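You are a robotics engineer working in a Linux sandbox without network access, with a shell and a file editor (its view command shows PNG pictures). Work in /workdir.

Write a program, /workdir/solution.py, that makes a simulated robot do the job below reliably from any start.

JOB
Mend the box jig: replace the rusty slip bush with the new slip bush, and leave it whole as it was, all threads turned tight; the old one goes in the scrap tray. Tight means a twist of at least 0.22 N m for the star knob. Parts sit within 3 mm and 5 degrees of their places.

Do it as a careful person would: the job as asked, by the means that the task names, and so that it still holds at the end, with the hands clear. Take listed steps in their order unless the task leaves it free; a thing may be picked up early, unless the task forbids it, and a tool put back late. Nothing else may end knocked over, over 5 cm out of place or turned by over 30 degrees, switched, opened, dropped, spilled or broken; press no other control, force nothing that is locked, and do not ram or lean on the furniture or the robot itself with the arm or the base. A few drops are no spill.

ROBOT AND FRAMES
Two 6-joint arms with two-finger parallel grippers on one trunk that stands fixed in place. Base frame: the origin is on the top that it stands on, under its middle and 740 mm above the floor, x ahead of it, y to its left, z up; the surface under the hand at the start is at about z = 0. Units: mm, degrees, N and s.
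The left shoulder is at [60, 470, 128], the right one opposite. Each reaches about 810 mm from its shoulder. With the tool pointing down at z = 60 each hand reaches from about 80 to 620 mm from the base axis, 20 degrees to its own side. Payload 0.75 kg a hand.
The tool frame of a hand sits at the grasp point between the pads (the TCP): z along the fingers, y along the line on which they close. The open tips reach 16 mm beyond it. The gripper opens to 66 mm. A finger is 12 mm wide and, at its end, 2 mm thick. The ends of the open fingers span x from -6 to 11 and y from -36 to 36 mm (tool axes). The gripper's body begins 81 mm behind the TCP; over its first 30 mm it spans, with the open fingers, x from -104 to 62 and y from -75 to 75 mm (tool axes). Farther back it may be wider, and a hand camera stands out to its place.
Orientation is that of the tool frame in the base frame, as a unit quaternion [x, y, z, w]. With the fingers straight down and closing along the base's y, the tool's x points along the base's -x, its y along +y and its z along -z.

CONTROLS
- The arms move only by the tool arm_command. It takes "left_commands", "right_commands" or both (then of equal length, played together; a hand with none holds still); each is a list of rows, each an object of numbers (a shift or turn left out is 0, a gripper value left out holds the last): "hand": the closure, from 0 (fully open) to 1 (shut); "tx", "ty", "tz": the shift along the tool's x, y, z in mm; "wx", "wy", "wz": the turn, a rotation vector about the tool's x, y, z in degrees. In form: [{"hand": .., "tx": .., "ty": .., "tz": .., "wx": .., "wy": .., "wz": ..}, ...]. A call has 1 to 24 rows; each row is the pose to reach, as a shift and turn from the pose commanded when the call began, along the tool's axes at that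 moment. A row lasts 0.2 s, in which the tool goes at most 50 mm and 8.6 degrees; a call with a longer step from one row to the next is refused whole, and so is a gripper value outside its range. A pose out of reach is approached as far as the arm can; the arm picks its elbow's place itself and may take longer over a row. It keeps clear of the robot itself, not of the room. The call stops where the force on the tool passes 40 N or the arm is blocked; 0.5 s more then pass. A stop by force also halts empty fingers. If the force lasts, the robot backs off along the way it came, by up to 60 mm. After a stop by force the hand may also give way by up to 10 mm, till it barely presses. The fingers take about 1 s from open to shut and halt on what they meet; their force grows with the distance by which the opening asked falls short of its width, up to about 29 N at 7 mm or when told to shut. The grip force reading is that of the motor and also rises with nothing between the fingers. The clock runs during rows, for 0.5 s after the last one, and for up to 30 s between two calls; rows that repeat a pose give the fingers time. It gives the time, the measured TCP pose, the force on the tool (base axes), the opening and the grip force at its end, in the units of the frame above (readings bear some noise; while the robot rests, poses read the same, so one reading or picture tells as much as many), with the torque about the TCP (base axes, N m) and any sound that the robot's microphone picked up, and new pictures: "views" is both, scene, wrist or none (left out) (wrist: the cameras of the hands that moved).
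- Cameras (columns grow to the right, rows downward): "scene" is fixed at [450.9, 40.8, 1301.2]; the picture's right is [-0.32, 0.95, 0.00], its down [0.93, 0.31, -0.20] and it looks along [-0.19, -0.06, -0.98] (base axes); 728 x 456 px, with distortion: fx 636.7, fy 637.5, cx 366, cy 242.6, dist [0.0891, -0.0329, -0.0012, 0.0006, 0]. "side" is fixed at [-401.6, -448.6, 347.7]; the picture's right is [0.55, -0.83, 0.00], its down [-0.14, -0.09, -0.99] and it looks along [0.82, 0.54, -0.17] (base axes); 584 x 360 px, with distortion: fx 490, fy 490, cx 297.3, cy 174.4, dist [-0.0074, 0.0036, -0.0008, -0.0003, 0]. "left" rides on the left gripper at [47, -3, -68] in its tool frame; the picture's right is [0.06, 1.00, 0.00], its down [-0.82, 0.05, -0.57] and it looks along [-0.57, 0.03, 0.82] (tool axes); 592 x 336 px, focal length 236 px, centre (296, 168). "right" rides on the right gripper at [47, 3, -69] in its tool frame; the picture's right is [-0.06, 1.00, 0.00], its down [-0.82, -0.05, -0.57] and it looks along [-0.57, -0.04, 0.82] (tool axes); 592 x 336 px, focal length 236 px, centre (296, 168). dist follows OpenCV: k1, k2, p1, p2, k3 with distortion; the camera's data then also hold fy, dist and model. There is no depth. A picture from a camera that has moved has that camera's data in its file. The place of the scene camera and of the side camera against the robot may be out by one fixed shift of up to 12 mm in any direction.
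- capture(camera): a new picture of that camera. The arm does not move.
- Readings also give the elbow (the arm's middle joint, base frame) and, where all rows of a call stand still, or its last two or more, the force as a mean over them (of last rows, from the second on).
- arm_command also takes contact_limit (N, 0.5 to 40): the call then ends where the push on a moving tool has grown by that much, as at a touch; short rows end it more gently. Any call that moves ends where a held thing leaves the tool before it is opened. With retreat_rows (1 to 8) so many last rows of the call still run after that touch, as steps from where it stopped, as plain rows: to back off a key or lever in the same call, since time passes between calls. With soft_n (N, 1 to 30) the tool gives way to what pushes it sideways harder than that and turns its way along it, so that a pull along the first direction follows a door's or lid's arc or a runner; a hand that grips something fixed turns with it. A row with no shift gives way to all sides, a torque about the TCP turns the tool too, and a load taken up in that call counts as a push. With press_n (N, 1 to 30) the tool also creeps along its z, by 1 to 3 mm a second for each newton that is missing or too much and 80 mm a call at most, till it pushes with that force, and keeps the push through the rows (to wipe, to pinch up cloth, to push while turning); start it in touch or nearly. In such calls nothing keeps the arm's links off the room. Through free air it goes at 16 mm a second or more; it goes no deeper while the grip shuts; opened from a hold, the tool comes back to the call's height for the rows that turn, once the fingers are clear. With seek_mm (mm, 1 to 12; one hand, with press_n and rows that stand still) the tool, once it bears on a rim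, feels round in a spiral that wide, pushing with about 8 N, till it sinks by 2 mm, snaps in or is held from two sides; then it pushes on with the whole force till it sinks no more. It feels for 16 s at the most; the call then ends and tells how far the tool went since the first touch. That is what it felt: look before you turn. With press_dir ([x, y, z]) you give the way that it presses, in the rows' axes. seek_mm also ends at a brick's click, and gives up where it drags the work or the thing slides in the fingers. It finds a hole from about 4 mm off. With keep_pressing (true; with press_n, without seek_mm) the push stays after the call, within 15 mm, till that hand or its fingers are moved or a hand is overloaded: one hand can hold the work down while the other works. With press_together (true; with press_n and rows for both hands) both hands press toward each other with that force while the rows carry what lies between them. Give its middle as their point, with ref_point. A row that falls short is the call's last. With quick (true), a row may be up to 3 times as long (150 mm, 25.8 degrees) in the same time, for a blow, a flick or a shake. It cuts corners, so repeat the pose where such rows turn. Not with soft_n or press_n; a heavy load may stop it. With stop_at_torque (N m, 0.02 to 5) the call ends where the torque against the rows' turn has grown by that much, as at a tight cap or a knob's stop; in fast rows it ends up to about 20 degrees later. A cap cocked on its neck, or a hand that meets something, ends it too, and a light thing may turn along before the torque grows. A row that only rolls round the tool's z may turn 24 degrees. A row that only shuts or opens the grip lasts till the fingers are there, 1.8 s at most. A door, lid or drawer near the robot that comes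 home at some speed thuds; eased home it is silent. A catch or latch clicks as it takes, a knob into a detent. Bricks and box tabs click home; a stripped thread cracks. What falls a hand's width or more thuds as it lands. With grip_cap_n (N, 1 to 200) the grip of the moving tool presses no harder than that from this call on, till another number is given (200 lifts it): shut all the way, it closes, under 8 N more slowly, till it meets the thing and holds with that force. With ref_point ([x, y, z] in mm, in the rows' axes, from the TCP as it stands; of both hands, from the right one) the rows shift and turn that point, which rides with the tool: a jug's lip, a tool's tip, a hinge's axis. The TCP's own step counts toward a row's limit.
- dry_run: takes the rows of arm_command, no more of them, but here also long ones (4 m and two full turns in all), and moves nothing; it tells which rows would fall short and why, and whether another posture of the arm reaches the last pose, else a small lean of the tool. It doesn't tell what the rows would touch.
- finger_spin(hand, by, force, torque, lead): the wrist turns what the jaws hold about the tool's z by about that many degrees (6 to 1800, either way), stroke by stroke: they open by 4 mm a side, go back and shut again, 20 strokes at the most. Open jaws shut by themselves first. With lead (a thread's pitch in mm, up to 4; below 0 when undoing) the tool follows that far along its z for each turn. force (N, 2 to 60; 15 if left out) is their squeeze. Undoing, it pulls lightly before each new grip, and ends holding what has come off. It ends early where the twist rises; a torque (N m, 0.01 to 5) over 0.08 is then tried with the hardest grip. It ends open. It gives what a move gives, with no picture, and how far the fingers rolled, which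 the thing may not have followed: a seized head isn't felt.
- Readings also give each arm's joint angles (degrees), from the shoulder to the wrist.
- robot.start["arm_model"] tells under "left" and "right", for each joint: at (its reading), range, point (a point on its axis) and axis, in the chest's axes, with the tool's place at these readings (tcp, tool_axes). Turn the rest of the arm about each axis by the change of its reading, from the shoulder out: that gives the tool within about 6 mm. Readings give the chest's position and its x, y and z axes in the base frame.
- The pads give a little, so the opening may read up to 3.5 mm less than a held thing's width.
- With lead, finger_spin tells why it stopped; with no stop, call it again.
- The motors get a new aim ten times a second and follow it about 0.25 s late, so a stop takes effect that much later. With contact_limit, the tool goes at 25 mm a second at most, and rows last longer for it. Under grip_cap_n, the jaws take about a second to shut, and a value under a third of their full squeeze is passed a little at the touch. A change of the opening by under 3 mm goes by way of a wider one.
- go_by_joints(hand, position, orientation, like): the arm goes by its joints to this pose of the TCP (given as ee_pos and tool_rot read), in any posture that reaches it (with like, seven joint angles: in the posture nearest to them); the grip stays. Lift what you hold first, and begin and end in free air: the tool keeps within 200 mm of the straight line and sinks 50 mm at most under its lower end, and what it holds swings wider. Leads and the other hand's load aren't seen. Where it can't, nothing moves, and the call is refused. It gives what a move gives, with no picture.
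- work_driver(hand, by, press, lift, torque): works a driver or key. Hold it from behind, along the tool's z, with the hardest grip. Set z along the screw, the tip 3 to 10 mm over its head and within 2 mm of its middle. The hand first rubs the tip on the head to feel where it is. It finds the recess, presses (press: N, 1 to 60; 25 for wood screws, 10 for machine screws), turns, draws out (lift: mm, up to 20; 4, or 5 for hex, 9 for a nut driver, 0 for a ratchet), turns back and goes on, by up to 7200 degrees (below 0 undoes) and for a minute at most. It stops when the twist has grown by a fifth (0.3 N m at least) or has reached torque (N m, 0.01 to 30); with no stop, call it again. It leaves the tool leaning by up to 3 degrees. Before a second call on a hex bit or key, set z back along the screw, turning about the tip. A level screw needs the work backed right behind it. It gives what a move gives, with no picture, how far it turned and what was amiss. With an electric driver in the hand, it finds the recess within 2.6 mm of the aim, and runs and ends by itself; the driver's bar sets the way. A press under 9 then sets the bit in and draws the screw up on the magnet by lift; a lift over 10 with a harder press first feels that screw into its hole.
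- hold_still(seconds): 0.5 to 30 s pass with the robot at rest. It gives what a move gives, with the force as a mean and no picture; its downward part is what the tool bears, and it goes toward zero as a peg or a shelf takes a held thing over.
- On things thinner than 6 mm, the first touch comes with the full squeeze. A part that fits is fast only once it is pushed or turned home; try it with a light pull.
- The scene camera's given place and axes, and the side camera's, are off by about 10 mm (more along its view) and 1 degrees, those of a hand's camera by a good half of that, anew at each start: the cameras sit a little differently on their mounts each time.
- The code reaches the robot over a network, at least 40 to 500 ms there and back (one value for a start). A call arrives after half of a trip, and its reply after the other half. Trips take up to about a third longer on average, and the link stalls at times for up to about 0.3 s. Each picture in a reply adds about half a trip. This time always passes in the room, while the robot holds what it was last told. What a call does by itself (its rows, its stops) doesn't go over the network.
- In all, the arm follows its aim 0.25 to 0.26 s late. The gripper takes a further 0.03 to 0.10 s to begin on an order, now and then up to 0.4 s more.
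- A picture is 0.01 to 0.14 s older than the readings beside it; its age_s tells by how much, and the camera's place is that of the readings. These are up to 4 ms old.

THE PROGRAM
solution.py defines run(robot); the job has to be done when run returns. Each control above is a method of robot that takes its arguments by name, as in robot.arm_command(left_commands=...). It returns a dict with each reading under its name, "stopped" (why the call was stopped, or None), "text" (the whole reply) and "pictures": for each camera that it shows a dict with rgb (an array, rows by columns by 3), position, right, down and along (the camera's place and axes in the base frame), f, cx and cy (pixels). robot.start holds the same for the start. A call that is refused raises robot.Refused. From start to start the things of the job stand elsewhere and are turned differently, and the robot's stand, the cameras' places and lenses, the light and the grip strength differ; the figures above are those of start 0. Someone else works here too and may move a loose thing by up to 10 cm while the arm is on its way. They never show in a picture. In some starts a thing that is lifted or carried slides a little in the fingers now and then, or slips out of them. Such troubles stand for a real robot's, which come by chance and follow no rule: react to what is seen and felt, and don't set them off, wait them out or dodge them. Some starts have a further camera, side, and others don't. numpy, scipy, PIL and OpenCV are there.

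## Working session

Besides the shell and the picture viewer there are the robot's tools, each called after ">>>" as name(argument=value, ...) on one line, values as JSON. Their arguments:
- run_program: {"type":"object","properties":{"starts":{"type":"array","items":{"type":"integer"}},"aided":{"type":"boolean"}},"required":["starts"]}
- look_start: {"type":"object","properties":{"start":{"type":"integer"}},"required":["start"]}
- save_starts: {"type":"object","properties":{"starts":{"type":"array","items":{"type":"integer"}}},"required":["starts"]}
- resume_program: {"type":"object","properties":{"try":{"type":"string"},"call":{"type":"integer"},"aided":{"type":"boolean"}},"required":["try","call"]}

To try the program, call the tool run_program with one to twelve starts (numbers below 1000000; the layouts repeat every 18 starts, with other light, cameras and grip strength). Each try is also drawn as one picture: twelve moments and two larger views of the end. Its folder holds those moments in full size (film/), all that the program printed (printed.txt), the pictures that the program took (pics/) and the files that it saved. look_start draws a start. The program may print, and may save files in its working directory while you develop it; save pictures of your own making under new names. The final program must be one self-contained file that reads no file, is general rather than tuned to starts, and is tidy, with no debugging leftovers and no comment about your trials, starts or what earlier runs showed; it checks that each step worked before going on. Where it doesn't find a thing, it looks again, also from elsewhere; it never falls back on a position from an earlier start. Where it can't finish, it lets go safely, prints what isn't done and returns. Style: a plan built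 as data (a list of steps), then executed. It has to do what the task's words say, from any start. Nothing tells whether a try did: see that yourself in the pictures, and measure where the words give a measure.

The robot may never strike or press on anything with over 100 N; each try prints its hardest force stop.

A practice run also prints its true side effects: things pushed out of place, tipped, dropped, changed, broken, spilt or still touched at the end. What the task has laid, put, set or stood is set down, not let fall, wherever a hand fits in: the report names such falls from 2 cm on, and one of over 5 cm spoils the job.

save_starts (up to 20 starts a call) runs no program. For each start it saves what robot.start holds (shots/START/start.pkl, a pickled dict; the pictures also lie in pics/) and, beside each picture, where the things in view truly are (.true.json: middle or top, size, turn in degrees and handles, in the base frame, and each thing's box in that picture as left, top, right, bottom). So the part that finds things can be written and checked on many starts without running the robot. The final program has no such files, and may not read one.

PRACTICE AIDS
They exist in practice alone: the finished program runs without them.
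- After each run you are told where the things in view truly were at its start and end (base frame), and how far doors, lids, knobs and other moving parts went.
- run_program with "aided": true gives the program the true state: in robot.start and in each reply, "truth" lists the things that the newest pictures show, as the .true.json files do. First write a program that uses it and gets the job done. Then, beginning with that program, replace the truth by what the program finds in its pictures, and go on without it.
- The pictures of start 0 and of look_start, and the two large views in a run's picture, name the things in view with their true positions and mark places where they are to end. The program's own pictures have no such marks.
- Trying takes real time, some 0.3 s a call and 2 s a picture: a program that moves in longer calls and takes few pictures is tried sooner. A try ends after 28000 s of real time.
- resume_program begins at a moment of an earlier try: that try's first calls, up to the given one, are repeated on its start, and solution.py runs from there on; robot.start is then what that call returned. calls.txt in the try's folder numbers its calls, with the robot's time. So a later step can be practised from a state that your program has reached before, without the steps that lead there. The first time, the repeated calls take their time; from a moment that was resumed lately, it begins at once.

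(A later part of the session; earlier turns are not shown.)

```bash
cd /workdir/dev; cat p1_geom.py p2_vision.py
```

```text
"""Mend the box jig: change its rusty slip bush for the new one."""
from collections import namedtuple
from contextlib import suppress
from copy import copy
from dataclasses import dataclass, replace
from functools import cached_property
from itertools import product
from operator import attrgetter

import cv2
import numpy as np
from scipy import ndimage
from scipy.sparse.csgraph import dijkstra
from scipy.spatial import KDTree
from scipy.spatial.transform import Rotation

# ---------------------------------------------------------------- geometry
# Poses are 4 x 4 matrices; lengths are in mm and angles in degrees.

X, Y, Z = np.eye(3)


def pose(position=(0, 0, 0), rotation=np.eye(3)):
    out = np.eye(4)
    out[:3, :3], out[:3, 3] = rotation, position
    return out


def shift(x=0.0, y=0.0, z=0.0):
    return pose((x, y, z))


def lifted(frame, height):
    return shift(z=height) @ frame


def turn(axis, angle=1.0):
    vector = np.asarray(axis, float) * angle
    return pose(rotation=Rotation.from_rotvec(vector, degrees=True).as_matrix())


def twists(steps):
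    """Poses from rows of a shift and a rotation vector."""
    steps = np.atleast_2d(np.array(steps, float))
    out = np.tile(np.eye(4), (len(steps), 1, 1))
    out[:, :3, :3] = Rotation.from_rotvec(steps[:, 3:], degrees=True).as_matrix()
    out[:, :3, 3] = steps[:, :3]
    return out


def twist(step):
    return twists(step)[0]


def untwist(frame):
    return np.r_[frame[:3, 3], Rotation.from_matrix(frame[:3, :3]).as_rotvec(degrees=True)]


def inverse(frame):
    return pose(-frame[:3, :3].T @ frame[:3, 3], frame[:3, :3].T)


def carry(frame, points):
    """Points taken through one pose, or through each of a stack of poses."""
    if frame.ndim == 2:
        return np.asarray(points, float) @ frame[:3, :3].T + frame[:3, 3]
    return points @ frame[:, :3, :3].transpose(0, 2, 1) + frame[:, None, :3, 3]


def norm(vector):
    return np.linalg.norm(vector, axis=-1)


def unit(vector):
    return vector / np.maximum(norm(vector), 1e-9)[..., None]


def angle_between(a, b):
    return np.degrees(np.arccos(np.clip(unit(a) @ unit(b), -1, 1)))


def yaw_of(frame):
    return np.degrees(np.arctan2(frame[1, 0], frame[0, 0]))


def wrapped(angle, period=360.0):
    return (angle + period / 2) % period - period / 2


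def gap(goal, frame):
    """Shift and turn, in the outer axes, that take a pose to the goal."""
    rotation = Rotation.from_matrix(goal[:3, :3] @ frame[:3, :3].T)
    return np.r_[goal[:3, 3] - frame[:3, 3], rotation.as_rotvec(degrees=True)]


def moved(frame, step):
    """The pose shifted, and turned about its own origin, in the outer axes."""
    return pose(frame[:3, 3] + step[:3], turn(step[3:])[:3, :3] @ frame[:3, :3])


def grid(*axes):
    return np.stack(np.meshgrid(*axes, indexing="ij"), -1).reshape(-1, len(axes))


def span(limit, step):
    count = int(round(limit / step))
    return np.arange(-count, count + 1) * float(step)


# ---------------------------------------------------------------- shapes

WOOD, RED, GREY = (205, 170, 130), (165, 70, 65), (130, 135, 150)
BLACK, BLUE, RUST, YELLOW = (50, 50, 55), (40, 70, 150), (140, 72, 40), (200, 175, 40)
METAL = (np.nan,) * 3   # mirrors its surroundings, so its edges may run either way
TINTS = {WOOD: (0.18, -0.25), METAL: (-0.04, 0.04), RED: (0.74, -0.08), BLUE: (-0.1, 0.38), RUST: (0.58, -0.48),
         YELLOW: (0.12, -1.34)}

CELL = 3.0              # the bench is mapped in square cells
CELLS = grid(np.arange(-120, 660, CELL), np.arange(-720, 520, CELL))
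PLAN_SIZE = tuple(len(np.unique(axis)) for axis in CELLS.T)

Edges = namedtuple("Edges", "points tangents tones")
Fit = namedtuple("Fit", "pose support count firmness", defaults=(0.0, 0, None))


def circle(radius, x=0.0, y=0.0, corners=36):
    angles = np.arange(corners) * 2 * np.pi / corners
    return np.c_[x + radius * np.cos(angles), y + radius * np.sin(angles)]


def rectangle(half_x, half_y, x=0.0, y=0.0):
    return np.array([(1, -1), (1, 1), (-1, 1), (-1, -1)]) * (half_x, half_y) + (x, y)


def raised(outline, z):
    return np.c_[outline, np.full(len(outline), float(z))]


def along_outline(outline, spacing=3.0):
    """Points along a closed outline, with the direction and the number of their side."""
    sides = np.roll(outline, -1, 0) - outline
    counts = np.maximum(1, np.round(norm(sides) / spacing)).astype(int)
    index = np.repeat(np.arange(len(outline)), counts)
    share = np.concatenate([(np.arange(n) + 0.5) / n for n in counts])
    return outline[index] + sides[index] * share[:, None], unit(sides)[index], index


class Prism:
    """An anticlockwise outline drawn out along z, with round holes in its end faces."""

    def __init__(self, outline, low, high, colour, holes=(), traced=True, hollow=False):
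        self.outline, self.low, self.high = np.asarray(outline, float), low, high
        self.colour, self.traced, self.hollow = colour, traced, hollow
        self.rim, self.rim_way, self.rim_side = along_outline(self.outline)
        self.holes = [along_outline(circle(*hole, corners=24)[::-1]) for hole in holes]
        sides = np.roll(self.outline, -1, 0) - self.outline
        self.normals = np.c_[sides[:, 1], -sides[:, 0]]

    def remoteness(self, eye):
        return (abs(np.clip(eye[2], self.low, self.high) - eye[2]),
                norm(self.outline.mean(0) - eye[:2]))

    def edges(self, eye):
        """The edges that face the eye, as (points, tangents, kind), the solid on their left."""
        facing = ((eye[:2] - self.outline) * self.normals).sum(1) > 0
        seen = facing[self.rim_side]
        found = []
        for z, face_seen, way in ((self.high, eye[2] > self.high, 1), (self.low, eye[2] < self.low, -1)):
            rim, tangents = raised(self.rim, z), way * raised(self.rim_way, 0)
            if not face_seen:
                found.append((rim[seen], -tangents[seen], "outline"))
                continue
            found.append((rim[~seen], tangents[~seen], "outline"))
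            if not self.hollow:
                found.append((rim[seen], tangents[seen], "crease"))
            found += [(raised(p, z), way * raised(t, 0), "hole") for p, t, _ in self.holes]
        heights = np.arange(self.low + 1.5, self.high - 1, 2.0)
        for corner in np.flatnonzero(facing != np.roll(facing, 1)):
            points = np.c_[np.tile(self.outline[corner], (len(heights), 1)), heights]
            found.append((points, np.tile(-Z if facing[corner] else Z, (len(heights), 1)), "outline"))
        return found

    @cached_property
    def surface(self):
        """Points that are spread over the walls and the upper face."""
        middle = self.outline.mean(0)
        rings = np.linspace(0, 1, int(norm(self.rim - middle).min() / 6) + 2)[:0 if self.hollow else -1]
        levels = np.linspace(self.low, self.high, int((self.high - self.low) / 7) + 2)
        return np.concatenate([raised(self.rim, z) for z in levels]
                              + [raised(middle + ring * (self.rim[::2] - middle), self.high) for ring in rings])

    def paint(self, canvas, view, frame, value):
        ends = [view.project(carry(frame, raised(self.outline, z))) for z in (self.low, self.high)]
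        if not np.isfinite(ends).all():
            return
        low, high = np.round(np.clip(ends, -9000, 9000) * 8).astype(np.int32)
        sides = np.stack([low, np.roll(low, -1, 0), np.roll(high, -1, 0), high], 1)
        for polygon in (low, high, *sides):
            cv2.fillPoly(canvas, [polygon], value, shift=3)


# ---------------------------------------------------------------- pictures

class View:
    """A picture with its lens; fitted poses are in the camera's own frame."""

    def __init__(self, picture):
        self.rgb = picture["rgb"].astype(np.float32)
        self.smooth = cv2.GaussianBlur(self.rgb, (0, 0), 0.6)
        self.size = np.array(self.rgb.shape[1::-1])
        self.focal = np.array([picture["f"], picture.get("fy", picture["f"])])
        self.centre = np.array([picture["cx"], picture["cy"]], float)
        self.distortion = np.asarray(picture.get("dist", np.zeros(5)), float)
        axes = np.array([picture[name] for name in ("right", "down", "along")]).T
        self.camera = pose(picture["position"], Rotation.from_matrix(axes).as_matrix())
        self.hidden = np.zeros(self.rgb.shape[:2], np.uint8)

    @cached_property
    def colours(self):
        """For each known colour, the pixels that come nearest to it; the bench tells the picture's cast."""
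        tints, light, wood_light = tint(self.smooth), self.smooth[..., 1], 160.0
        burnt = self.smooth > 250
        for _ in range(3):
            near = (norm(tints - TINTS[WOOD]) < 0.12) & (light > 70) & ~burnt.any(-1)
            if near.mean() > 0.02:
                tints, wood_light = tints - np.median(tints[near], 0) + TINTS[WOOD], np.median(light[near])

        # A channel that is burnt out may be brighter than it reads; where all are, the colour counts as none.
        tints[burnt[..., 0], 0] = np.maximum(tints[burnt[..., 0], 0], 0.07)
        tints[burnt[..., 1], 1] -= 0.03
        tints[burnt[..., 1:].all(-1)] = TINTS[METAL]
        nearest = np.argmin([norm(tints - value) for value in TINTS.values()], 0)
        masks = {colour: nearest == number for number, colour in enumerate(TINTS)}
        masks[BLACK] = masks[METAL] & (light < 0.62 * wood_light) | masks[WOOD] & (light < 0.35 * wood_light)
        masks[METAL] &= ~masks[BLACK]
        masks[WOOD] &= ~masks[BLACK]
        return masks

    @cached_property
    def ground(self):
        """The pixels of what parts may lie on: the bench, the jig's base and the tray."""
        return self.colours[WOOD] | self.colours[RED] | self.colours[YELLOW]

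    def isolated(self, colour):
        """The same view, with all that has another colour painted over like the bench."""
        own = ndimage.binary_fill_holes(ndimage.binary_opening(self.colours[colour], np.ones((3, 3))))
        share = cv2.GaussianBlur(own.astype(np.float32), (0, 0), 0.6)[..., None]
        view = copy(self)
        view.rgb = view.smooth = share * self.smooth + (1 - share) * np.float32(WOOD)
        view.colours, view.ground = {**self.colours, colour: own}, ~own
        return view

    def project(self, points):
        depth = np.where(points[..., 2:] > 5, points[..., 2:], np.nan)
        flat = points[..., :2] / depth
        if self.distortion.any():
            k1, k2, p1, p2, k3 = self.distortion
            x, y = flat[..., 0], flat[..., 1]
            r2 = np.minimum(x * x + y * y, 1.0)
            radial = 1 + r2 * (k1 + r2 * (k2 + r2 * k3))
            flat = np.stack([x * radial + 2 * p1 * x * y + p2 * (r2 + 2 * x * x),
                             y * radial + 2 * p2 * x * y + p1 * (r2 + 2 * y * y)], -1)
        return flat * self.focal + self.centre

    def plan(self, mask, z):
        """The cells of the bench, at some height, that lie in sight on a mask's pixels."""
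        pixels = self.project(carry(inverse(self.camera), raised(CELLS, z)))
        return (self.contains(pixels) & self.read((mask > 0) & (self.hidden == 0), pixels)).reshape(PLAN_SIZE)

    def contains(self, pixels, margin=2):
        return ((pixels >= margin) & (pixels <= self.size - 1 - margin)).all(-1)

    def read(self, image, pixels):
        index = np.clip(np.round(np.nan_to_num(pixels)), 0, self.size - 1).astype(int)
        return image[index[..., 1], index[..., 0]]

    def sample(self, image, pixels):
        where = np.nan_to_num(pixels, nan=-9.0).astype(np.float32)
        return cv2.remap(image, where, None, cv2.INTER_LINEAR, borderMode=cv2.BORDER_REPLICATE)

    def trace(self, frame, edges):
        """The pixels of edge points, and their normals out of the solid."""
        pixels = self.project(carry(frame, edges.points))
        way = unit(self.project(carry(frame, edges.points + 0.2 * edges.tangents)) - pixels)
        return pixels, np.stack([-way[..., 1], way[..., 0]], -1)

    def cover(self, shape, frame):
        """The pixels that a shape covers."""
        mask = np.zeros_like(self.hidden)
        for prism in shape:
            prism.paint(mask, self, frame, 1)
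        return cv2.dilate(mask, np.ones((5, 5), np.uint8))

    def visible_edges(self, shape, frame, hidden):
        """A shape's edges in sight, each with the step in colour that it should show."""
        eye = inverse(frame)[:3, 3]
        order = sorted(shape, key=lambda prism: prism.remoteness(eye), reverse=True)
        labels = np.zeros_like(self.hidden)
        for number, prism in enumerate(order, 1):
            prism.paint(labels, self, frame, number)
        labels[hidden > 0] = len(order) + 1
        colours = np.array([WOOD] + [prism.colour for prism in order] + [METAL])
        parts = [(np.zeros((0, 3)),) * 3]
        for number, prism in enumerate(order, 1):
            for points, tangents, kind in prism.edges(eye) if prism.traced else ():
                pixels, normals = self.trace(frame, Edges(points, tangents, None))
                inner, outer = (self.read(labels, pixels + way * normals) for way in (-1.5, 2.5))
                beyond = outer < number if kind == "outline" else outer == number
                keep = self.contains(pixels, 3) & (inner == number) & beyond
                tones = unit(colours[number] - colours[outer])
                if kind != "outline":
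                    tones[:] = unit(np.ones(3)) if kind == "hole" and prism.colour not in (BLACK, METAL) else 0
                parts.append((points[keep], tangents[keep], np.nan_to_num(tones[keep])))
        return Edges(*(np.concatenate(column) for column in zip(*parts)))

    def find_edges(self, pixels, normals, tones, reach):
        """How far along each normal the best edge lies, and how strong it is."""
        steps = span(reach + 2, 0.5)
        profile = self.sample(self.smooth, pixels[:, None] + steps[:, None] * normals[:, None])
        strength = contrast(profile[:, :-4] - profile[:, 4:], tones[:, None])
        steps = steps[2:-2]
        middle = strength[:, 1:-1]
        peaks = (middle >= strength[:, :-2]) & (middle >= strength[:, 2:])
        merit = np.sqrt(middle) * peaks * np.exp(-0.5 * (steps[1:-1] / (0.8 * reach)) ** 2)
        best, rows = merit.argmax(1) + 1, np.arange(len(pixels))
        before, peak, after = (strength[rows, best + k] for k in (-1, 0, 1))
        fine = np.clip(0.5 * (after - before) / np.maximum(2 * peak - before - after, 1e-3), -1, 1)
        return steps[best] + 0.5 * fine, np.where(merit.max(1) > 0, peak, 0)

    def fit(self, edges_at, frame, doubt, reaches, pivot=None):
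        """Pull a pose onto the picture's edges, within a doubt about the axes of the pivot."""
        pivot = frame if pivot is None else pivot
        rest, step, doubt = inverse(pivot) @ frame, np.zeros(6), np.array(doubt, float)
        for reach in reaches:
            frame = pivot @ twist(step) @ rest
            edges = edges_at(frame)
            if len(edges.points) < 12:
                return Fit(frame)
            pixels, normals = self.trace(frame, edges)
            offsets, strength = self.find_edges(pixels, normals, edges.tones, reach)
            targets = pixels + offsets[:, None] * normals
            trust = np.clip((strength - 6) / 25, 0, 1)
            for _ in range(4):
                trials = pivot @ twists(step + np.r_[np.zeros((1, 6)), 0.01 * np.eye(6)]) @ rest
                misses = np.nan_to_num(((self.project(carry(trials, edges.points)) - targets) * normals).sum(-1))
                slopes = (misses[1:] - misses[0]) / 0.01
                weights = 2 * trust / (1 + (misses[0] / max(0.35 * reach, 0.6)) ** 2) ** 2
                firmness = (slopes * weights) @ slopes.T + np.diag(doubt ** -2)
                step -= np.linalg.solve(firmness, (slopes * weights) @ misses[0] + step / doubt ** 2)
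        agreed = (np.abs(misses[0]) < 1.0) & (strength > 10)
        return Fit(pivot @ twist(step) @ rest, agreed.mean(), int(agreed.sum()), firmness)

    def rank(self, edges, frames, blur):
        """How well each of many poses lays the same edges on the blurred picture."""
        blurred = cv2.GaussianBlur(self.rgb, (0, 0), blur)
        stride = max(1, len(edges.points) // 220)
        edges = Edges(*(column[::stride] for column in edges))
        scores = []
        for batch in np.array_split(frames, len(frames) // 500 + 1):
            pixels, normals = self.trace(batch, edges)
            inner, outer = (self.sample(blurred, pixels + way * blur * normals) for way in (-1.2, 1.2))
            strength = contrast(inner - outer, edges.tones)
            clear = self.contains(pixels) & (self.read(self.hidden, pixels) == 0)
            scores.append(np.where(clear, strength / (strength + 30), 0.15).mean(1))
        return np.concatenate(scores)

    def locate(self, shape, frame, doubt, steps=None, pivot=None, hidden=None, blur=2.0, tries=4):
        """The pose of a shape, sought among steps about the pivot and then fitted."""
        hidden = self.hidden if hidden is None else hidden

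        def edges_at(trial):
            return self.visible_edges(shape, trial, hidden)

        if steps is None:
            return self.fit(edges_at, frame, doubt, (6, 4, 2.5, 1.5, 1.5), pivot)
        pivot = frame if pivot is None else pivot
        pivots = pivot @ twists(steps)
        frames = pivots @ inverse(pivot) @ frame
        edges = self.visible_edges(shape, frame, np.zeros_like(hidden))
        if len(edges.points) < 12:
            return Fit(frame)
        scores = self.rank(edges, frames, blur)
        marks = self.project(carry(frames, edges.points[::len(edges.points) // 8]))
        fits = []
        for _ in range(tries):
            best = scores.argmax()
            fits.append(self.fit(edges_at, frames[best], doubt, (2.5 * blur, 4, 2.5, 1.5, 1.5), pivots[best]))
            scores[np.nan_to_num(norm(marks - marks[best])).max(1) < 3 * blur] = 0
        return max(fits, key=lambda fit: fit.support * fit.count)


def tint(rgb):
    """Red and blue against green, whatever the brightness."""
    logs = np.log(rgb + 8.0)
    return logs[..., ::2] - logs[..., 1:2]


def contrast(steps, tones):
    """The size of steps in colour, as far as they go the way that is expected."""
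    size = norm(steps)
    agreement = np.where(tones.any(-1), np.maximum((steps * tones).sum(-1), 0), 0.7 * size)
    return np.sqrt(size * agreement)
```

```bash
cd /workdir/dev; cat p3_arm.py
```

```text
# ---------------------------------------------------------------- arms

JOINTS = [0, 1, 3, 4, 5, 6]     # the third of the seven readings is no joint
FULL_OPENING = 66.0
ROW_NAMES = ("tx", "ty", "tz", "wx", "wy", "wz")


class Trouble(Exception):
    """A step did not come off."""


class Lost(Trouble):
    """A thing is nowhere to be seen, so that another attempt is of no use."""


def pointing_down(position, yaw=0.0):
    """Fingers down; at yaw 0 they close along y, and the camera is on the robot's side."""
    return pose(position, turn(Z, yaw)[:3, :3] @ np.diag([-1.0, 1.0, -1.0]))


def fell_short(reply):
    """Why a call did not reach its last row, or None."""
    return reply["stopped"] or ("out of reach" if "out of reach" in reply["text"] else None)


def finger_edges(opening):
    """The outline of both fingers near their tips, as the hand's camera sees it."""
    points, tangents = [], []
    for side in (-1, 1):
        corners = np.array([(13.34, 12.27, -8.7), (8.66, 0.32, 16.3), (-1.13, -0.14, 15.2), (-10.39, 2.46, -9.8)])
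        corners = (corners + Y * opening / 2) * (1, side, 1)
        for a, b, shares in zip(corners, corners[1:], (np.linspace(0, 0.9, 30), np.linspace(0.15, 0.85, 10),
                                                        np.linspace(0.08, 1.2, 30))):
            points.append(a + (b - a) * shares[:, None])
            tangents.append(np.tile(unit(b - a) * side, (len(shares), 1)))
    points = np.concatenate(points)
    return Edges(points, np.concatenate(tangents), np.tile(-unit(np.ones(3)), (len(points), 1)))


FINGER_HULL = np.array([(8.7, 0, 16.3), (8.7, 0.5, 16.3), (-1.1, 0, 15.2), (13.3, 12.3, -8.7), (-10.4, 2.4, -9.8),
                        (17, 22, -28), (-20, 5, -36), (20, 60, -42), (-20, 60, -42)])


class Arm:
    """One arm: its kinematics, the play in its joints, and where its tool truly is."""

    def __init__(self, link, side):
        self.link, self.side = link, side
        model, chest = link.last["arm_model"][side], np.array(link.last["chest position"])
        self.home = pose(model["tcp"] + chest, Rotation.from_matrix(np.transpose(model["tool_axes"])).as_matrix())
        self.signs = np.r_[np.ones(5), np.sign(self.home[:3, 2] @ model["axis"][-1])]   # the roll counts clockwise
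        self.zero, self.ranges = np.array(model["at"])[JOINTS] * self.signs, np.array(model["range"])[JOINTS]
        self.points = np.array(model["point"])[JOINTS] + chest
        self.axes = unit(np.array(model["axis"])[JOINTS]) * self.signs[:, None]
        self.shoulder = self.points[1]
        self.aim = None                     # the pose last commanded, while that is known
        self.closure = 0.0
        self.way = np.zeros(6)              # the way in which each joint last went
        self.play_trim = np.zeros((2, 6))
        self.error = np.zeros(9)            # of the six joint readings and of the arm's place
        self.error_spread = np.diag(np.array([1.5, 1, 1, 2.5, 2.5, 2.5, 15, 15, 4]) ** 2)
        self.calibrated = False
        self.mount = None                   # the camera in the tool's frame

    # Readings

    @property
    def reading(self):
        last = self.link.last
        return pose(last[self.side + "_ee_pos"], Rotation.from_quat(last[self.side + "_tool_rot"]).as_matrix())

    @property
    def joints(self):
        return self.solve(self.reading, np.array(self.link.last[self.side + "_joint angles"])[JOINTS] * self.signs)

    @property
    def opening(self):
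        return self.link.last[self.side + "_opening"]

    @property
    def torque(self):
        """The twist against a clockwise roll, the wrist's friction included."""
        return -self.reading[:3, 2] @ self.link.last[self.side + "_torque"]

    @property
    def upthrust(self):
        return self.link.last[self.side + "_wrist_force"][2]

    @property
    def tool(self):
        return self.true_pose(self.joints)

    # Kinematics

    def forward(self, joints):
        """The tool's pose, and how it changes with each joint."""
        rotations = Rotation.from_rotvec(self.axes * (joints - self.zero)[:, None], degrees=True).as_matrix()
        frame, axes, points = np.eye(4), [], []
        for axis, point, rotation in zip(self.axes, self.points, rotations):
            axes.append(frame[:3, :3] @ axis)
            points.append(carry(frame, point))
            frame = frame @ pose(point - rotation @ point, rotation)
        frame = frame @ self.home
        return frame, np.r_[np.radians(np.cross(axes, frame[:3, 3] - points)).T, np.transpose(axes)]

    def true_pose(self, joints):
        return shift(*self.error[6:]) @ self.forward(joints + self.error[:6])[0]

    def solve(self, goal, joints):
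        joints = np.array(joints, float)
        for _ in range(40):
            frame, slopes = self.forward(joints)
            change = np.linalg.solve(slopes.T @ slopes + 1e-5 * np.eye(6), slopes.T @ gap(goal, frame))
            joints += change / max(1, np.abs(change).max() / 15)
            if np.abs(change).max() < 1e-3:
                break
        return joints

    def joints_for(self, goal, seed):
        return self.solve(shift(*-self.error[6:]) @ goal, seed + self.error[:6]) - self.error[:6]

    def to_wrist(self, goal):
        return carry(goal, (0, 0, -200)) - self.shoulder - self.error[6:]

    def elbow_room(self, goal):
        """By how much a pose keeps clear of the space round the arm's foot, into which the arm will not go."""
        return norm(carry(goal, (0, 0, -60)) - self.shoulder - self.error[6:] + 98 * Z) - 190

    def strain(self, goal):
        """By how much a pose is too far from the shoulder, or too close to its foot, to be taken with ease."""
        return max(0, norm(self.to_wrist(lifted(goal, 30))) - 555, 3 * (12 - self.elbow_room(goal)))

    def posture_for(self, goal, spare=5):
        """The joints, elbow up and forearm unrolled, that reach a true pose with room to spare."""
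        away = self.to_wrist(goal)
        past_post = norm(self.shoulder[:2] + np.linspace(0, 1, 30)[:, None] * away[:2]).min()
        if norm(away) > 603 - spare or norm(away[:2]) < 105 + 5 * spare or past_post < 50 + 2 * spare:
            return None
        waist = np.degrees(np.arctan2(away[1], away[0])) * self.axes[0, 2]
        straight = self.forward(np.array([waist, 10, 85, 0, 85, 0]))[0]
        roll = untwist(inverse(straight) @ goal)[5]
        joints = self.joints_for(goal, np.array([waist, 10, 85, 0, 85, roll]))
        joints[5] = wrapped(joints[5])
        inside = (joints > self.ranges[:, 0] + spare) & (joints < self.ranges[:, 1] - spare)
        return joints if inside.all() and joints[4] > 10 and norm(gap(goal, self.true_pose(joints))) < 0.5 else None

    def within_reach(self, goal):
        """The pose, drawn towards the shoulder if it is too far off."""
        for _ in range(60):
            away = self.to_wrist(goal)
            if norm(away) < 594:
                break
            goal = shift(*-3 * unit(away * (1, 1, 0))) @ goal
        return goal

    def line(self, start, end, pace):
        """Poses on the straight line between two postures, each with a posture close to it."""
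        first, last = self.true_pose(start)[:3, 3], self.true_pose(end)[:3, 3]
        count = int(max(norm(last - first) / pace, np.abs(end - start).max() / 7.5)) + 1
        for share in np.arange(1, count + 1) / count:
            blend = start + share * (end - start)
            yield pose(first + share * (last - first), self.true_pose(blend)[:3, :3]), blend

    def path_through(self, goals, pace):
        """Joint postures along straight lines, the wrist rolling the way that its range allows."""
        path = [self.joints]
        for goal in goals:
            end = self.posture_for(goal, spare=1)
            if end is None:
                raise Trouble(f"a place is out of the {self.side} hand's reach")
            path += [self.joints_for(*step) for step in self.line(path[-1], end, pace)]
        return path

    def learn_pose(self, true_tool, spread):
        """Update the errors of the readings from a tool pose that a picture shows, with its spread in tool axes."""
        self.error_spread += np.diag(np.array([0.1] * 6 + [0.7] * 3) ** 2)
        slopes = np.c_[self.forward(self.joints + self.error[:6])[1], np.eye(6)[:, :3]]
        axes = np.kron(np.eye(2), true_tool[:3, :3])
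        noise = axes @ spread @ axes.T + np.diag(np.array([0.12] * 3 + [0.1] * 3) ** 2)
        gain = self.error_spread @ slopes.T @ np.linalg.inv(slopes @ self.error_spread @ slopes.T + noise)
        self.error += gain @ gap(true_tool, self.tool)
        self.error_spread -= gain @ slopes @ self.error_spread

    # Motion

    def lead(self, joints, way):
        """How far a command must lie beyond the joints to move them that way; 0 is at rest."""
        reach = norm(self.forward(joints)[0][:2, 3] - self.shoulder[:2])
        back, forth = self.play_trim + [(-0.12, -0.0055 * reach, -0.9, -0.1, -0.3, -0.2),
                                        (0.18, 0.0, 0.05, 0.1, 0.35, 0.3)]
        return (back + forth) / 2 + way * (forth - back) / 2

    def slack_aim(self):
        """The command under which the arm rests where it is, and presses on nothing."""
        joints = self.joints
        return self.forward(joints + self.lead(joints, 0))[0]

    def take_aim(self):
        """Learn the commanded pose, by commanding the one at which the arm rests."""
        aim = self.slack_aim()
        try:
            self.link.call("go_by_joints", hand=self.side, position=aim[:3, 3].tolist(),
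                           orientation=Rotation.from_matrix(aim[:3, :3]).as_quat().tolist(),
                           like=list(self.link.last[self.side + "_joint angles"]))
        except Trouble:
            aim = self.reading
        self.aim, self.way = aim, np.zeros(6)

    def send(self, aims, **options):
        """Command a run of poses; tells whether it went through without a stop."""
        poses, last = [], self.aim
        for aim in aims:
            step = gap(aim, last)
            count = int(max(norm(step[:3]) / 48, norm(step[3:]) / 8.4)) + 1
            poses += [moved(last, step * k / count) for k in range(1, count + 1)]
            last = aim
        for first in range(0, len(poses), 24):
            part = poses[first:first + 24]
            rows = [dict(zip(ROW_NAMES, untwist(inverse(self.aim) @ p).tolist()), hand=self.closure) for p in part]
            reply = self.link.call("arm_command", **{self.side + "_commands": rows}, **options)
            self.aim = part[-1]
            if fell_short(reply):
                self.aim = None
                return False
        return True

    def move(self, *goals, pace=35.0, free=True, **options):
        """Take the tool in straight lines through true poses, leading each joint by its play."""
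        if self.aim is None:
            self.take_aim()
        path = self.path_through(goals, pace)
        aims, mark = [], path[0]
        for joints in path[1:]:
            going = np.abs(joints - mark) > (0.02, 0.04, 0.06, 0.08, 0.08, 0.15)
            self.way, mark = np.where(going, np.sign(joints - mark), self.way), np.where(going, joints, mark)
            aims.append(self.forward(joints + self.lead(joints, self.way))[0])
        if not self.send(aims + aims[-1:], **options):
            return False
        if free and norm(gap(goals[-1], self.tool)[:3]) < 5:
            short = np.clip(path[-1] - self.joints, -0.5, 0.5)
            self.play_trim = np.clip(self.play_trim + 0.25 * short * np.array([self.way < 0, self.way > 0]), -0.6, 0.6)
        return True

    def settle(self, goal, within, pace=12.0):
        """Move, and correct until the tool rests close to the goal; tells whether the way was free."""
        for _ in range(4):
            if not self.move(goal, pace=pace) or self.bears_above(goal):
                return False
            miss = gap(goal, self.tool)
            if norm(miss[:2]) < within and abs(miss[2]) < 2.5 * within and norm(miss[3:]) < 1:
                break
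        return True

    def relax(self):
        if self.aim is None:
            self.take_aim()
        self.way = np.zeros(6)
        self.send([self.slack_aim()] * 2)

    def bears_above(self, goal):
        return self.tool[2, 3] > goal[2, 3] + 2.5 and self.upthrust > 7 or self.upthrust > 15

    def roll(self, angle, pace=24.0, advance=0.0, **options):
        """Turn the wrist about the fingers' axis, clockwise as seen from behind them."""
        if self.aim is None:
            self.take_aim()
        count = min(24, int(abs(angle) / pace) + 1)
        rows = [dict(wz=angle * k / count, tz=advance * k / count, hand=self.closure) for k in range(1, count + 1)]
        reply = self.link.call("arm_command", **{self.side + "_commands": rows + rows[-1:][:24 - count]}, **options)
        self.aim = None if fell_short(reply) else self.aim @ turn(Z, angle) @ shift(z=advance)
        return not fell_short(reply)

    def seek(self, force):
        """Feel round for a hole under the part in the hand, and push it in."""
        down = (self.tool[:3, :3].T @ -Z).tolist()
        self.link.call("arm_command", **{self.side + "_commands": [dict(hand=self.closure)] * 3},
                       press_n=force, press_dir=down, seek_mm=3)
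        self.aim = None

    def set_fingers(self, opening, **options):
        if self.aim is None:
            self.take_aim()
        self.closure = float(np.clip(1 - opening / FULL_OPENING, 0, 1))
        self.send([self.aim] * 2, **options)

    # Sight

    def look(self):
        """A new picture from this hand, with its camera's true pose and the fingers masked."""
        view = View(self.link.call("capture", camera=self.side)["pictures"][self.side])
        if self.mount is not None:
            view.camera = self.tool @ self.mount
            for side in (-1, 1):
                hull = (FINGER_HULL + Y * self.opening / 2) * (1, side, 1)
                pixels = view.project(carry(inverse(self.mount), hull))
                pixels = np.clip(pixels[np.isfinite(pixels).all(1)], -9000, 9000)
                cv2.fillConvexPoly(view.hidden, cv2.convexHull(np.round(pixels).astype(np.int32)), 1)
            view.hidden = cv2.dilate(view.hidden, np.ones((7, 7), np.uint8))
        return view

    def find_mount(self):
        """Work out how the camera sits on the hand from where it sees the fingertips."""
        view, edges = self.look(), finger_edges(self.opening)
        tool = inverse(view.camera) @ self.reading
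        frames = tool @ twists(grid(span(16, 1.6), span(12, 1.5), span(18, 2), [0], [0], [0]))
        fit = view.fit(lambda _: edges, frames[view.rank(edges, frames, 2.5).argmax()],
                       (6, 6, 6, 0.5, 0.5, 0.5), (6, 4, 2.5, 1.5))
        if fit.support > 0.85:
            self.mount = inverse(fit.pose)
        return self.mount is not None


class Link:
    """The robot, with its latest readings."""

    def __init__(self, robot):
        self.robot, self.last = robot, dict(robot.start)

    def call(self, name, **arguments):
        try:
            reply = getattr(self.robot, name)(**arguments)
        except self.robot.Refused as refusal:
            raise Trouble(f"{name} was refused: {refusal}") from refusal
        self.last.update(reply)
        return reply
```

```bash
cd /workdir/dev; sed -n 1,420p p4_things.py
```

```text
# ---------------------------------------------------------------- things

BUSH_ROW = (-72.0, -32.0, 32.0, 72.0)       # along the jig, from its stud
PINS = (-104.4, 104.4)
PITCH, THREAD_LENGTH = 1.25, 7.5
LOW = 22.0                                  # the height of small things on the bench
UPRIGHT = np.eye(4)
RESTING = (8, 8, 2, 0.5, 0.5, 15)           # the doubt about a thing that rests on the level
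TUMBLED = (8, 8, 12, 15, 15, 15)            # and about one that rests anyhow
SURE, DOUBT = 0.47, 0.17                    # the likeness that proves a thing, and how much less is worth a look

Sighting = namedtuple("Sighting", "merit place")
by_merit = attrgetter("merit")


@dataclass(eq=False)
class Thing:
    """Something to be found; its frame has z up, and lies under its middle."""
    name: str
    shape: list
    colour: tuple
    half_size: tuple        # of its patch of colour, seen from above
    level: float            # the height of that patch
    rests: tuple            # the poses in which it lies still, each with the turn after which it looks alike

    @property
    def sure(self):
        """The likeness that leaves no doubt; a colour that nothing else has needs less proof from edges."""
        return 0.36 if self.colour in (RUST, BLUE) else SURE


@dataclass(eq=False)
class Part(Thing):
    """A thing to be handled."""
    width: float            # between the pads
    waist: float            # the height at which the pads take it
    pad_offset: float       # of its axis along the tool's x
    across: tuple           # the tool's turns about that axis
    period: float           # the turn about its axis that makes no difference
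    seat_level: float
    entry: float            # how far above its seat it meets the hole or the stud
    leeway: float           # how far the tool may lean from its axis when it is fitted

    @property
    def middle(self):
        return Z * self.shape[-1].high / 2


def bush(name, colour):
    shape = [Prism(circle(8), 0, 18, colour, [(4,)]), Prism(circle(12), 18, 34.9, colour),
             Prism(circle(10.75), 34.9, 36, colour, [(5.25,)])]
    rests = ((UPRIGHT, 0), (shift(-22, 0, 12) @ turn(Y, 90), 360), (shift(z=36) @ turn(Y, 180), 0))
    return Part(name, shape, colour, (12, 12), 26, rests, 23, 27.5, 3, (0,), 1, 44, 18, 36)


def star(corners=60):
    angles = np.arange(corners) * 2 * np.pi / corners
    return circle(1, corners=corners) * (16.75 + 2.75 * np.cos(5 * angles))[:, None]


def bar_shape(foot):
    holes = [(6.35, 0, y) for y in BUSH_ROW] + [(3.1, 0, y) for y in PINS] + [(4.7, 0, 0)]
    return [Prism(rectangle(11, 113.8), foot, foot + 10, BLACK, holes)]


def jig_shape(empty=None, barred=True):
    """The jig with its bushes, but for one empty hole, and with or without its bar."""
    shape = [Prism(rectangle(60, 130), 0, 10, RED),
             Prism(rectangle(30, 117.6), 43.2, 62, GREY, [] if empty is None else [(8.15, 0, empty)])]
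    shape += [Prism(rectangle(30, 15, 0, y), 10, 43, RED, traced=False) for y in (-100, 100)]
    shape += [Prism(circle(11.7, 0, y), 62, 80, METAL, [(5.2, 0, y)], traced=not barred)
              for y in BUSH_ROW if y != empty]
    shape += [Prism(circle(radius, 0, y, 12), 90 if barred else 62, top, METAL, traced=False)
              for radius, y, top in ((3, PINS[0], 95), (4, 0, 100), (3, PINS[1], 95))]
    return shape + bar_shape(80) if barred else shape


UNDER_PLATE = [Prism(rectangle(30, 85), 10, 43, RED)]       # no hand gets in there from above
OLD, NEW = BUSHES = bush("rusty slip bush", RUST), bush("new slip bush", METAL)
SHANK_WIDTH, SHANK_WAIST = 15, 7
BAR = Part("keeper bar", bar_shape(0), BLACK, (11, 114), 8, ((UPRIGHT, 180),), 22, 11, 3, (90, 270), 360, 80, 20, 0)
KNOB = Part("star knob", [Prism(circle(9.7), 0, 6, METAL, [(4.3,)]), Prism(star(), 6, 24, BLUE, [(4.3,)])],
            BLUE, (16, 16), 18,
            ((UPRIGHT, 72), (shift(z=24) @ turn(Y, 180), 72),
             *((shift(-15, 0, 17.1) @ turn(Y, 90) @ turn(Z, spin), 360) for spin in (18, -18))),
            33.5, 16, 0, (0, 36), 72, 90, 10, 0)
TRAY = Thing("scrap tray", [Prism(rectangle(53, 73), 0, 35, YELLOW, hollow=True)],
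             YELLOW, (53, 73), 18, ((UPRIGHT, 180),))
JIG = Thing("jig", jig_shape() + [Prism(circle(19.5), 90, 114, BLUE, traced=False)],
            RED, (60, 130), 10, ((UPRIGHT, 180),))


def posture(place):
    """0 for a part that stands upright, 1 for one that lies, 2 for one on its head."""
    return int(round(angle_between(place[:3, 2], Z) / 90))


def spun_like(part, place, other):
    """Of the poses in which a part looks the same at this place, the one that is turned most like the other."""
    spin = yaw_of(inverse(place) @ other)
    return place @ turn(Z, spin - wrapped(spin, part.period))


def grips(part, place, target, leeway):
    """Poses of the tool on a part, with their costs; they lean about half way from its posture to the target's."""
    halfway = 45 * (posture(place) + posture(target))
    turns = part.across + (18, 54) * (part is KNOB and posture(place) == 1)
    pads = shift(-part.pad_offset, 0, -12 if posture(place) == 2 else -8)
    for offset, across, way in product(sorted(span(leeway, 12), key=abs), turns, (1, -1) if halfway % 180 else (1,)):
        lean = turn(Z, across) @ turn(Y, way * (halfway + offset))
        grip = shift(z=part.waist) @ lean @ pointing_down((0, 0, 0)) @ pads
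        yield grip, 0.12 * abs(offset)
        if halfway == offset == 0 and part is not BAR:
            yield grip @ shift(z=-5), 4
        if part in BUSHES and posture(place) and posture(target):
            yield shift(z=SHANK_WAIST - part.waist) @ grip, 5 + 0.12 * abs(offset)
        if offset == 0 and posture(place) == posture(target) == 1:
            yield from ((shift(*part.middle) @ lean @ pointing_down((0, 0, 0), yaw) @ pads, 6) for yaw in (90, -90))


def girth(part, grip):
    """What a part measures between the pads, which may also take it by its ends, or a bush by its shank."""
    if abs(grip[2, 1]) > 0.8:
        return 2 * part.middle[2]
    return SHANK_WIDTH if part in BUSHES and carry(grip, (part.pad_offset, 0, 8))[2] < 16 else part.width


def laid(part, spots, way, heading):
    """The poses in which a part can be put on some spots in one posture; if it lies, then best across the heading."""
    rest = next((rest for rest, _ in part.rests if posture(rest) == way), UPRIGHT)
    if posture(rest) != 1:
        return [spot @ rest for spot in spots]
    return [shift(*spot[:3, 3]) @ turn(Z, heading + yaw) @ shift(*rest[:3, 3]) @ turn(Y, 90)
            for spot in spots[:5] for yaw in (90, -90, 45, -45, 135, -135, 0, 180)]


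def tumbles(part):
    """Turns that cover the ways in which a fallen part may have come to rest."""
    if part is BAR:
        return [turn(X, pitch) @ turn(Y, roll) for pitch, roll in grid(span(30, 10), np.arange(-60, 91, 30))]
    return [turn(Z, yaw) @ turn(Y, tilt) @ turn(Z, spin) for tilt in range(0, 181, 30)
            for yaw in np.linspace(0, 360, int(1 + 11.5 * np.sin(np.radians(tilt))), endpoint=False)
            for spin in range(0, part.period, 24)]


def wide_parts(cells, radius):
    """The cells of a map that a disc reaches while it stays inside a patch, whose small holes do not count."""
    depth = ndimage.distance_transform_edt(ndimage.binary_closing(cells, np.ones((5, 5)))) * CELL
    return ndimage.distance_transform_edt(depth <= radius) * CELL <= radius if depth.max() > radius else depth < 0


def patches(shown, crowded, allowed, half_size):
    """The allowed places and turns at which an oblong best covers shown cells, with no crowded ones around it."""
    reach = span(norm(np.array(half_size)) + 16, CELL)
    offsets = grid(reach, reach)
    yaws = np.arange(-90, 90, 5.0) if half_size[0] != half_size[1] else np.zeros(1)

    def share(cells, stamp):
        weights = (stamp / stamp.sum()).reshape(len(reach), -1)
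        return cv2.filter2D(cells.astype(np.float32), -1, weights, borderType=cv2.BORDER_CONSTANT).ravel()

    scores = []
    for yaw in yaws:
        beyond = (np.abs(offsets @ turn(Z, yaw)[:2, :2]) - half_size).max(1)
        scores.append(share(shown, beyond <= 0) * (1 - share(crowded, (beyond > 5) & (beyond <= 16))) ** 2)
    best, turns = np.max(scores, 0) * allowed.ravel(), yaws[np.argmax(scores, 0)]
    least = max(0.1, 0.25 * best.max())
    for _ in range(8 if len(yaws) == 1 else 3):
        cell = best.argmax()
        if best[cell] > least:
            yield shift(*CELLS[cell]) @ turn(Z, turns[cell])
        best[norm(CELLS - CELLS[cell]) < 2.5 * half_size[0]] = 0


def coloured_spots(view, thing, floors, ignored=False):
    """Spots at which a thing's colour shows, on a map of the heights at which it may rest."""
    own = view.colours[thing.colour]
    for floor in np.unique(floors[np.isfinite(floors)]):
        shown, counted, foreign = (view.plan(mask, floor + thing.level) for mask in (own, own > ignored, ~view.ground))
        narrow, allowed = ~wide_parts(shown, thing.half_size[0] + 10), floors == floor
        if (counted & narrow & allowed).any():
            crowded = np.maximum(shown, 0.5 * foreign) * narrow
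            for spot in patches(counted & narrow, crowded, allowed, thing.half_size):
                yield lifted(spot, floor)


def knob_face_agrees(view, frame):
    """Tells whether the knob's end face may have its colour: as blue as the rest on top, and steel below."""
    facing = unit(inverse(frame)[:3, 3] - KNOB.middle)[2]
    inner, outer = (view.read(view.colours[BLUE], view.project(carry(frame, raised(circle(radius), z)))).mean()
                    for radius, z in ((7.2, 24 * (facing > 0)), (12.5, 24)))
    return abs(facing) < 0.35 or (inner > outer - 0.4 if facing > 0 else inner < 0.5)


def likeness(view, thing, fit):
    """From 0 to 1, how well a fit explains the edges and the colours that a picture shows."""
    if fit.count < 12:
        return 0.0
    cover, clear = view.cover(thing.shape, fit.pose), view.hidden == 0
    inside = (cv2.erode(cover, np.ones((5, 5), np.uint8)) > 0) & clear
    width = 2 * int(5 * view.focal[0] / max(fit.pose[2, 3], 50)) + 1
    around = (cv2.dilate(cover, np.ones((width, width), np.uint8)) > cover) & clear
    if inside.sum() < 20 or around.sum() < 20:
        return 0.0
    own = view.colours[thing.colour]
    ground = view.ground & ~own
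    filled = min(1.0, own[inside].mean() / (0.1 if thing is KNOB else 0.3)) * np.sqrt(1 - ground[inside].mean())
    if thing is KNOB and not knob_face_agrees(view, fit.pose):
        filled *= 0.4
    apart = (1 - own[around].mean()) ** 3 if thing in (OLD, KNOB) else 0.7 + 0.3 * ground[around].mean()
    return fit.support * min(1.0, fit.count / 65) * filled * apart


def fit_resting(view, thing, spot, rest, slide, sweep, doubt, tries):
    """Fit a thing that rests near a spot, sliding and turning it on the level."""
    pivot = inverse(view.camera) @ spot
    blur = max(1.2, 1.2 * view.focal[0] / norm(pivot[:3, 3]))
    steps = grid(span(slide, 3), span(slide, 3), [0], [0], [0], span(sweep, min(8, 300 / thing.half_size[1] / 1.5)))
    return view.locate(thing.shape, pivot @ rest, doubt, steps, pivot, blur=blur, tries=tries)


def streak(view, spot, yaws):
    """The sighting of a steel bush that lies: its flanks mirror the bench, but its back shows as a grey streak."""
    points = grid([0], span(16, 2), np.arange(-5, 42, 2))
    template = np.maximum(np.abs(points[:, 1]) - np.where(points[:, 2] < 18, 6, 9), np.abs(points[:, 2] - 18) - 18) < 1
    grey = cv2.GaussianBlur(view.colours[METAL].astype(np.float32), (0, 0), 1)
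    lying, _ = NEW.rests[1]
    for steps in ((span(12, 3), span(12, 3), yaws), (span(3, 1), span(3, 1), span(10, 2.5))):
        spots = spot @ twists(grid(steps[0], steps[1], [0], [0], [0], steps[2]))
        seen = view.sample(grey, view.project(carry(inverse(view.camera) @ spots @ lying, points)))
        agreement = unit(seen - seen.mean(1, keepdims=True)) @ unit(template - template.mean())
        spot = spots[agreement.argmax()]
    pixels = view.project(carry(inverse(view.camera) @ spot @ lying, points[template]))
    clear = (view.contains(pixels) & (view.read(view.hidden, pixels) == 0)).mean()
    return Sighting(2.5 * (agreement.max() - 0.6) * clear ** 2, spot @ lying)


def sighting(view, thing, fit):
    return Sighting(likeness(view, thing, fit), view.camera @ fit.pose)


def afloat(part, found, floors):
    """A sighting, with less merit if it has the part sunk into what is under it."""
    middle = carry(found.place, part.middle)
    sunk = middle[2] - floors.flat[cell_of(middle[None])[0]] < min(part.middle[2], 12) - 6
    return Sighting(found.merit * (0.7 if sunk else 1), found.place)


def tumbled(view, part, spot):
    """The sighting of a part that is near a spot, turned anyhow."""
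    centre = inverse(view.camera) @ lifted(spot, min(15, part.level))
    blur = max(1.2, 1.5 * view.focal[0] / norm(centre[:3, 3]))
    pivots = centre @ twists(grid(span(9, 3), span(9, 3), [0], [0], [0], span(6, 3) if part is BAR else [0]))
    ranked = []
    for rest in tumbles(part):
        rest = rest @ shift(*-part.middle)
        edges = view.visible_edges(part.shape, centre @ rest, np.zeros_like(view.hidden))
        if len(edges.points) > 12:
            scores = view.rank(edges, pivots @ rest, blur)
            ranked.append((scores.max(), pivots[scores.argmax()], rest))
    fits = [view.locate(part.shape, pivot @ rest, TUMBLED, None, pivot)
            for _, pivot, rest in sorted(ranked, key=lambda entry: -entry[0])[:10]]
    return max((sighting(view, part, fit) for fit in fits), key=by_merit, default=Sighting(0.0, spot))


def track(view, thing, last):
    """The sighting of a thing that is still about where it was."""
    view = view.isolated(RUST) if thing is OLD else view
    spot, askew = shift(*carry(last, Z * thing.level / 2)), abs(wrapped(angle_between(last[:3, 2], Z), 90)) > 6
    best = sighting(view, thing, fit_resting(view, thing, spot, inverse(spot) @ last, 9, 0, TUMBLED if askew else RESTING, 2))
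    if thing is NEW and posture(last) == 1:
        heading = np.degrees(np.arctan2(last[1, 2], last[0, 2]))
        return max(best, streak(view, shift(*carry(last, 22 * Z) - 12 * Z), heading + span(12, 12)), key=by_merit)
    return best


def track_seated(view, part, last):
    """The sighting of a part on the jig, by as much of it as stands above the plate."""
    shown = replace(part, shape=[prism for prism in part.shape if part.seat_level + prism.low >= 62])
    spot, sweep = shift(*last[:3, 3]), 36 * (part is KNOB)
    fit = fit_resting(view, shown, spot, inverse(spot) @ last, 3, sweep, (2, 2, 4, 1, 1, 15 if sweep else 1), 3)
    return Sighting(fit.support * (likeness(view, shown, fit) > 0.2), view.camera @ fit.pose)


def search(view, thing, spots, doubt=RESTING, uneven=np.zeros(PLAN_SIZE, bool)):
    """Sightings of a thing near some spots, the likeliest first; on uneven ground it may be turned anyhow."""
    view = view.isolated(RUST) if thing is OLD else view
    best, oblong = [], thing.half_size[0] != thing.half_size[1]
    for spot in spots:
        found = [streak(view, spot, np.arange(0, 360, 15))] if thing is NEW else []
        for rest, period in thing.rests:
            yaws = np.arange(0, period, 45) if period == 360 else [0]
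            slide, sweep = max(12, 0.35 * thing.half_size[0]), 6 if oblong else period / len(yaws) / 2
            fits = [fit_resting(view, thing, spot @ turn(Z, yaw), rest, slide, sweep, doubt, 3 if len(yaws) == 1 else 1)
                    for yaw in yaws]
            found += [sighting(view, thing, fit) for fit in fits]
        best.append((max(found, key=by_merit), spot))
    best.sort(key=lambda entry: -entry[0].merit)
    found = [level for level, _ in best]
    for _, spot in best[:3]:
        if found[0].merit < 0.65 and uneven.flat[cell_of(spot[None, :3, 3])] and norm(gap(spot, view.camera)[:3]) < 320:
            askew = tumbled(view, thing, spot)
            found += [askew] * bool(askew.merit > found[0].merit + 0.1)
    return sorted(found, key=by_merit, reverse=True)


# ---------------------------------------------------------------- room to move

def surface(shape, frame):
    return carry(frame, np.concatenate([prism.surface for prism in shape]))


# The rail, the housing and the camera of the hand, as boxes in the tool's frame.
HAND = (((-36, -77, -210), (36, 77, -81)), ((-104, -32, -210), (36, 32, -81)), ((30, -20, -210), (62, 20, -52)))
HAND_CORNERS = np.concatenate([grid(*zip(*box)) for box in HAND])


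def outside_box(points, low, high):
    return np.maximum(np.subtract(low, points), points - high).max(1)


def room_for_hand(tool, obstacles, closed, opened):
    """The gaps that are left around the fingers, over their travel, and around the rest of the hand."""
    points = carry(inverse(tool), obstacles[norm(obstacles - carry(tool, (0, 0, -90))) < 210])
    x, y, back = points[:, 0], np.abs(points[:, 1]), 16 - points[:, 2]
    fingers = np.max([-back, back - 97, closed / 2 - y, y - opened / 2 - 2 - 0.42 * back,
                      x - 9 - 0.19 * back, -1 - 0.38 * back - x], 0)
    body = np.min([outside_box(points, *box) for box in HAND], 0)
    return fingers.min(initial=99), body.min(initial=carry(tool, HAND_CORNERS)[:, 2].min())


def berth(tool, width, obstacles):
    """By how much the fingers can open beyond a width, and the gaps then left around them and the hand."""
    for play in (16, 12, 8):
        fingers, body = room_for_hand(tool, obstacles, width, width + play)
        if fingers > 1.5:
            break
    return play, fingers, body


def room_on_way(tool, obstacles, opening, load):
    """The least gap around the hand, and around the points of its load, which are in the tool's frame."""
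    room = min(room_for_hand(tool, obstacles, 0, opening))
    if load is None:
        return min(room, tool[2, 3] - 16)
    near = carry(inverse(tool), obstacles[norm(obstacles - tool[:3, 3]) < 160])
    return min(room, outside_box(near, load.min(0), load.max(0)).min(initial=carry(tool, load)[:, 2].min()))


def route(arm, goal, obstacles, load):
    """The stops on a short way to a pose that leaves room for the hand and its load."""
    def rooms(tools):
        return np.array([min(room_on_way(tool, obstacles, arm.opening, load), arm.elbow_room(tool)) for tool in tools])

    stops, postures, above = [arm.tool, goal], [arm.joints, arm.posture_for(goal, spare=1)], []
    if postures[1] is None:
        raise Trouble(f"a place is out of the {arm.side} hand's reach")
    for end, aside, rise in product((0, 1), np.r_[[(0, 0)], circle(80, corners=8)], (0, 20, 45, 80, 130, 190)):
        stop = arm.within_reach(shift(*aside, rise) @ stops[end])
        joints = arm.posture_for(stop, spare=2)
        if joints is not None and rooms([stop])[0] > 8:
            if norm(gap(stop, stops[end])[:2]) < 0.3 * rise:
                above.append((end, len(stops)))
            stops.append(stop)
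            postures.append(joints)

    # Legs are checked only once they lie on the best way; straight up from either end is always free.
    points, rolls = np.array(stops)[:, :3, 3], np.array(postures)[:, 5]
    costs = 1.3 * (norm(points[:, None] - points) + 0.3 * np.abs(rolls[:, None] - rolls) + 25)
    checked = np.zeros(costs.shape, bool)
    for a, b in above:
        checked[a, b] = checked[b, a] = True
    for _ in range(300):
        lengths, before = dijkstra(costs, indices=1, return_predecessors=True)
        if not np.isfinite(lengths[0]):
            break
        way = [0]
        while way[-1] != 1:
            way.append(before[way[-1]])
        legs = [leg for leg in zip(way, way[1:]) if not checked[leg]]
        if not legs:
            return [stops[number] for number in way[1:]]
        for a, b in legs:
            room = rooms(tool for tool, _ in arm.line(postures[a], postures[b], 15))
            squeeze = (np.maximum(18 - room, 0) ** 2).sum() if room.min() > 2 else np.inf
            costs[a, b] = costs[b, a] = costs[a, b] / 1.3 + squeeze
            checked[a, b] = checked[b, a] = True
    raise Trouble(f"there is no clear way for the {arm.side} hand")


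def way_out(points, obstacles):
    """The level shift that takes a thing's surface best clear of the obstacles beside it."""
    walls = KDTree(obstacles[obstacles[:, 2] > points[:, 2].min() + 3])
    return max(raised(circle(50, corners=16), 0),
               key=lambda way: sum(np.sqrt(walls.query(points + share * way)[0].min()) for share in (0.2, 0.5, 1)))


def footprint(frame, half_x, half_y):
    """The cells of the bench under an oblong."""
    return (np.abs(carry(inverse(frame), raised(CELLS, 0))[:, :2]) < (half_x, half_y)).all(1).reshape(PLAN_SIZE)


def cell_of(points):
    index = np.round((points[:, :2] - CELLS[0]) / CELL).astype(int)
    return np.ravel_multi_index(index.T, PLAN_SIZE, mode="clip")


def near_to(points, distance):
    """The cells of the bench that lie within a distance of some points, as seen from above."""
    unmarked = np.ones(len(CELLS), bool)
    unmarked[cell_of(points)] = False
    return ndimage.distance_transform_edt(unmarked.reshape(PLAN_SIZE)) * CELL <= distance


class Bench:
    """Where the bench is bare, and how high the things stand that are no part of the job."""

    def __init__(self, shoulders):
```

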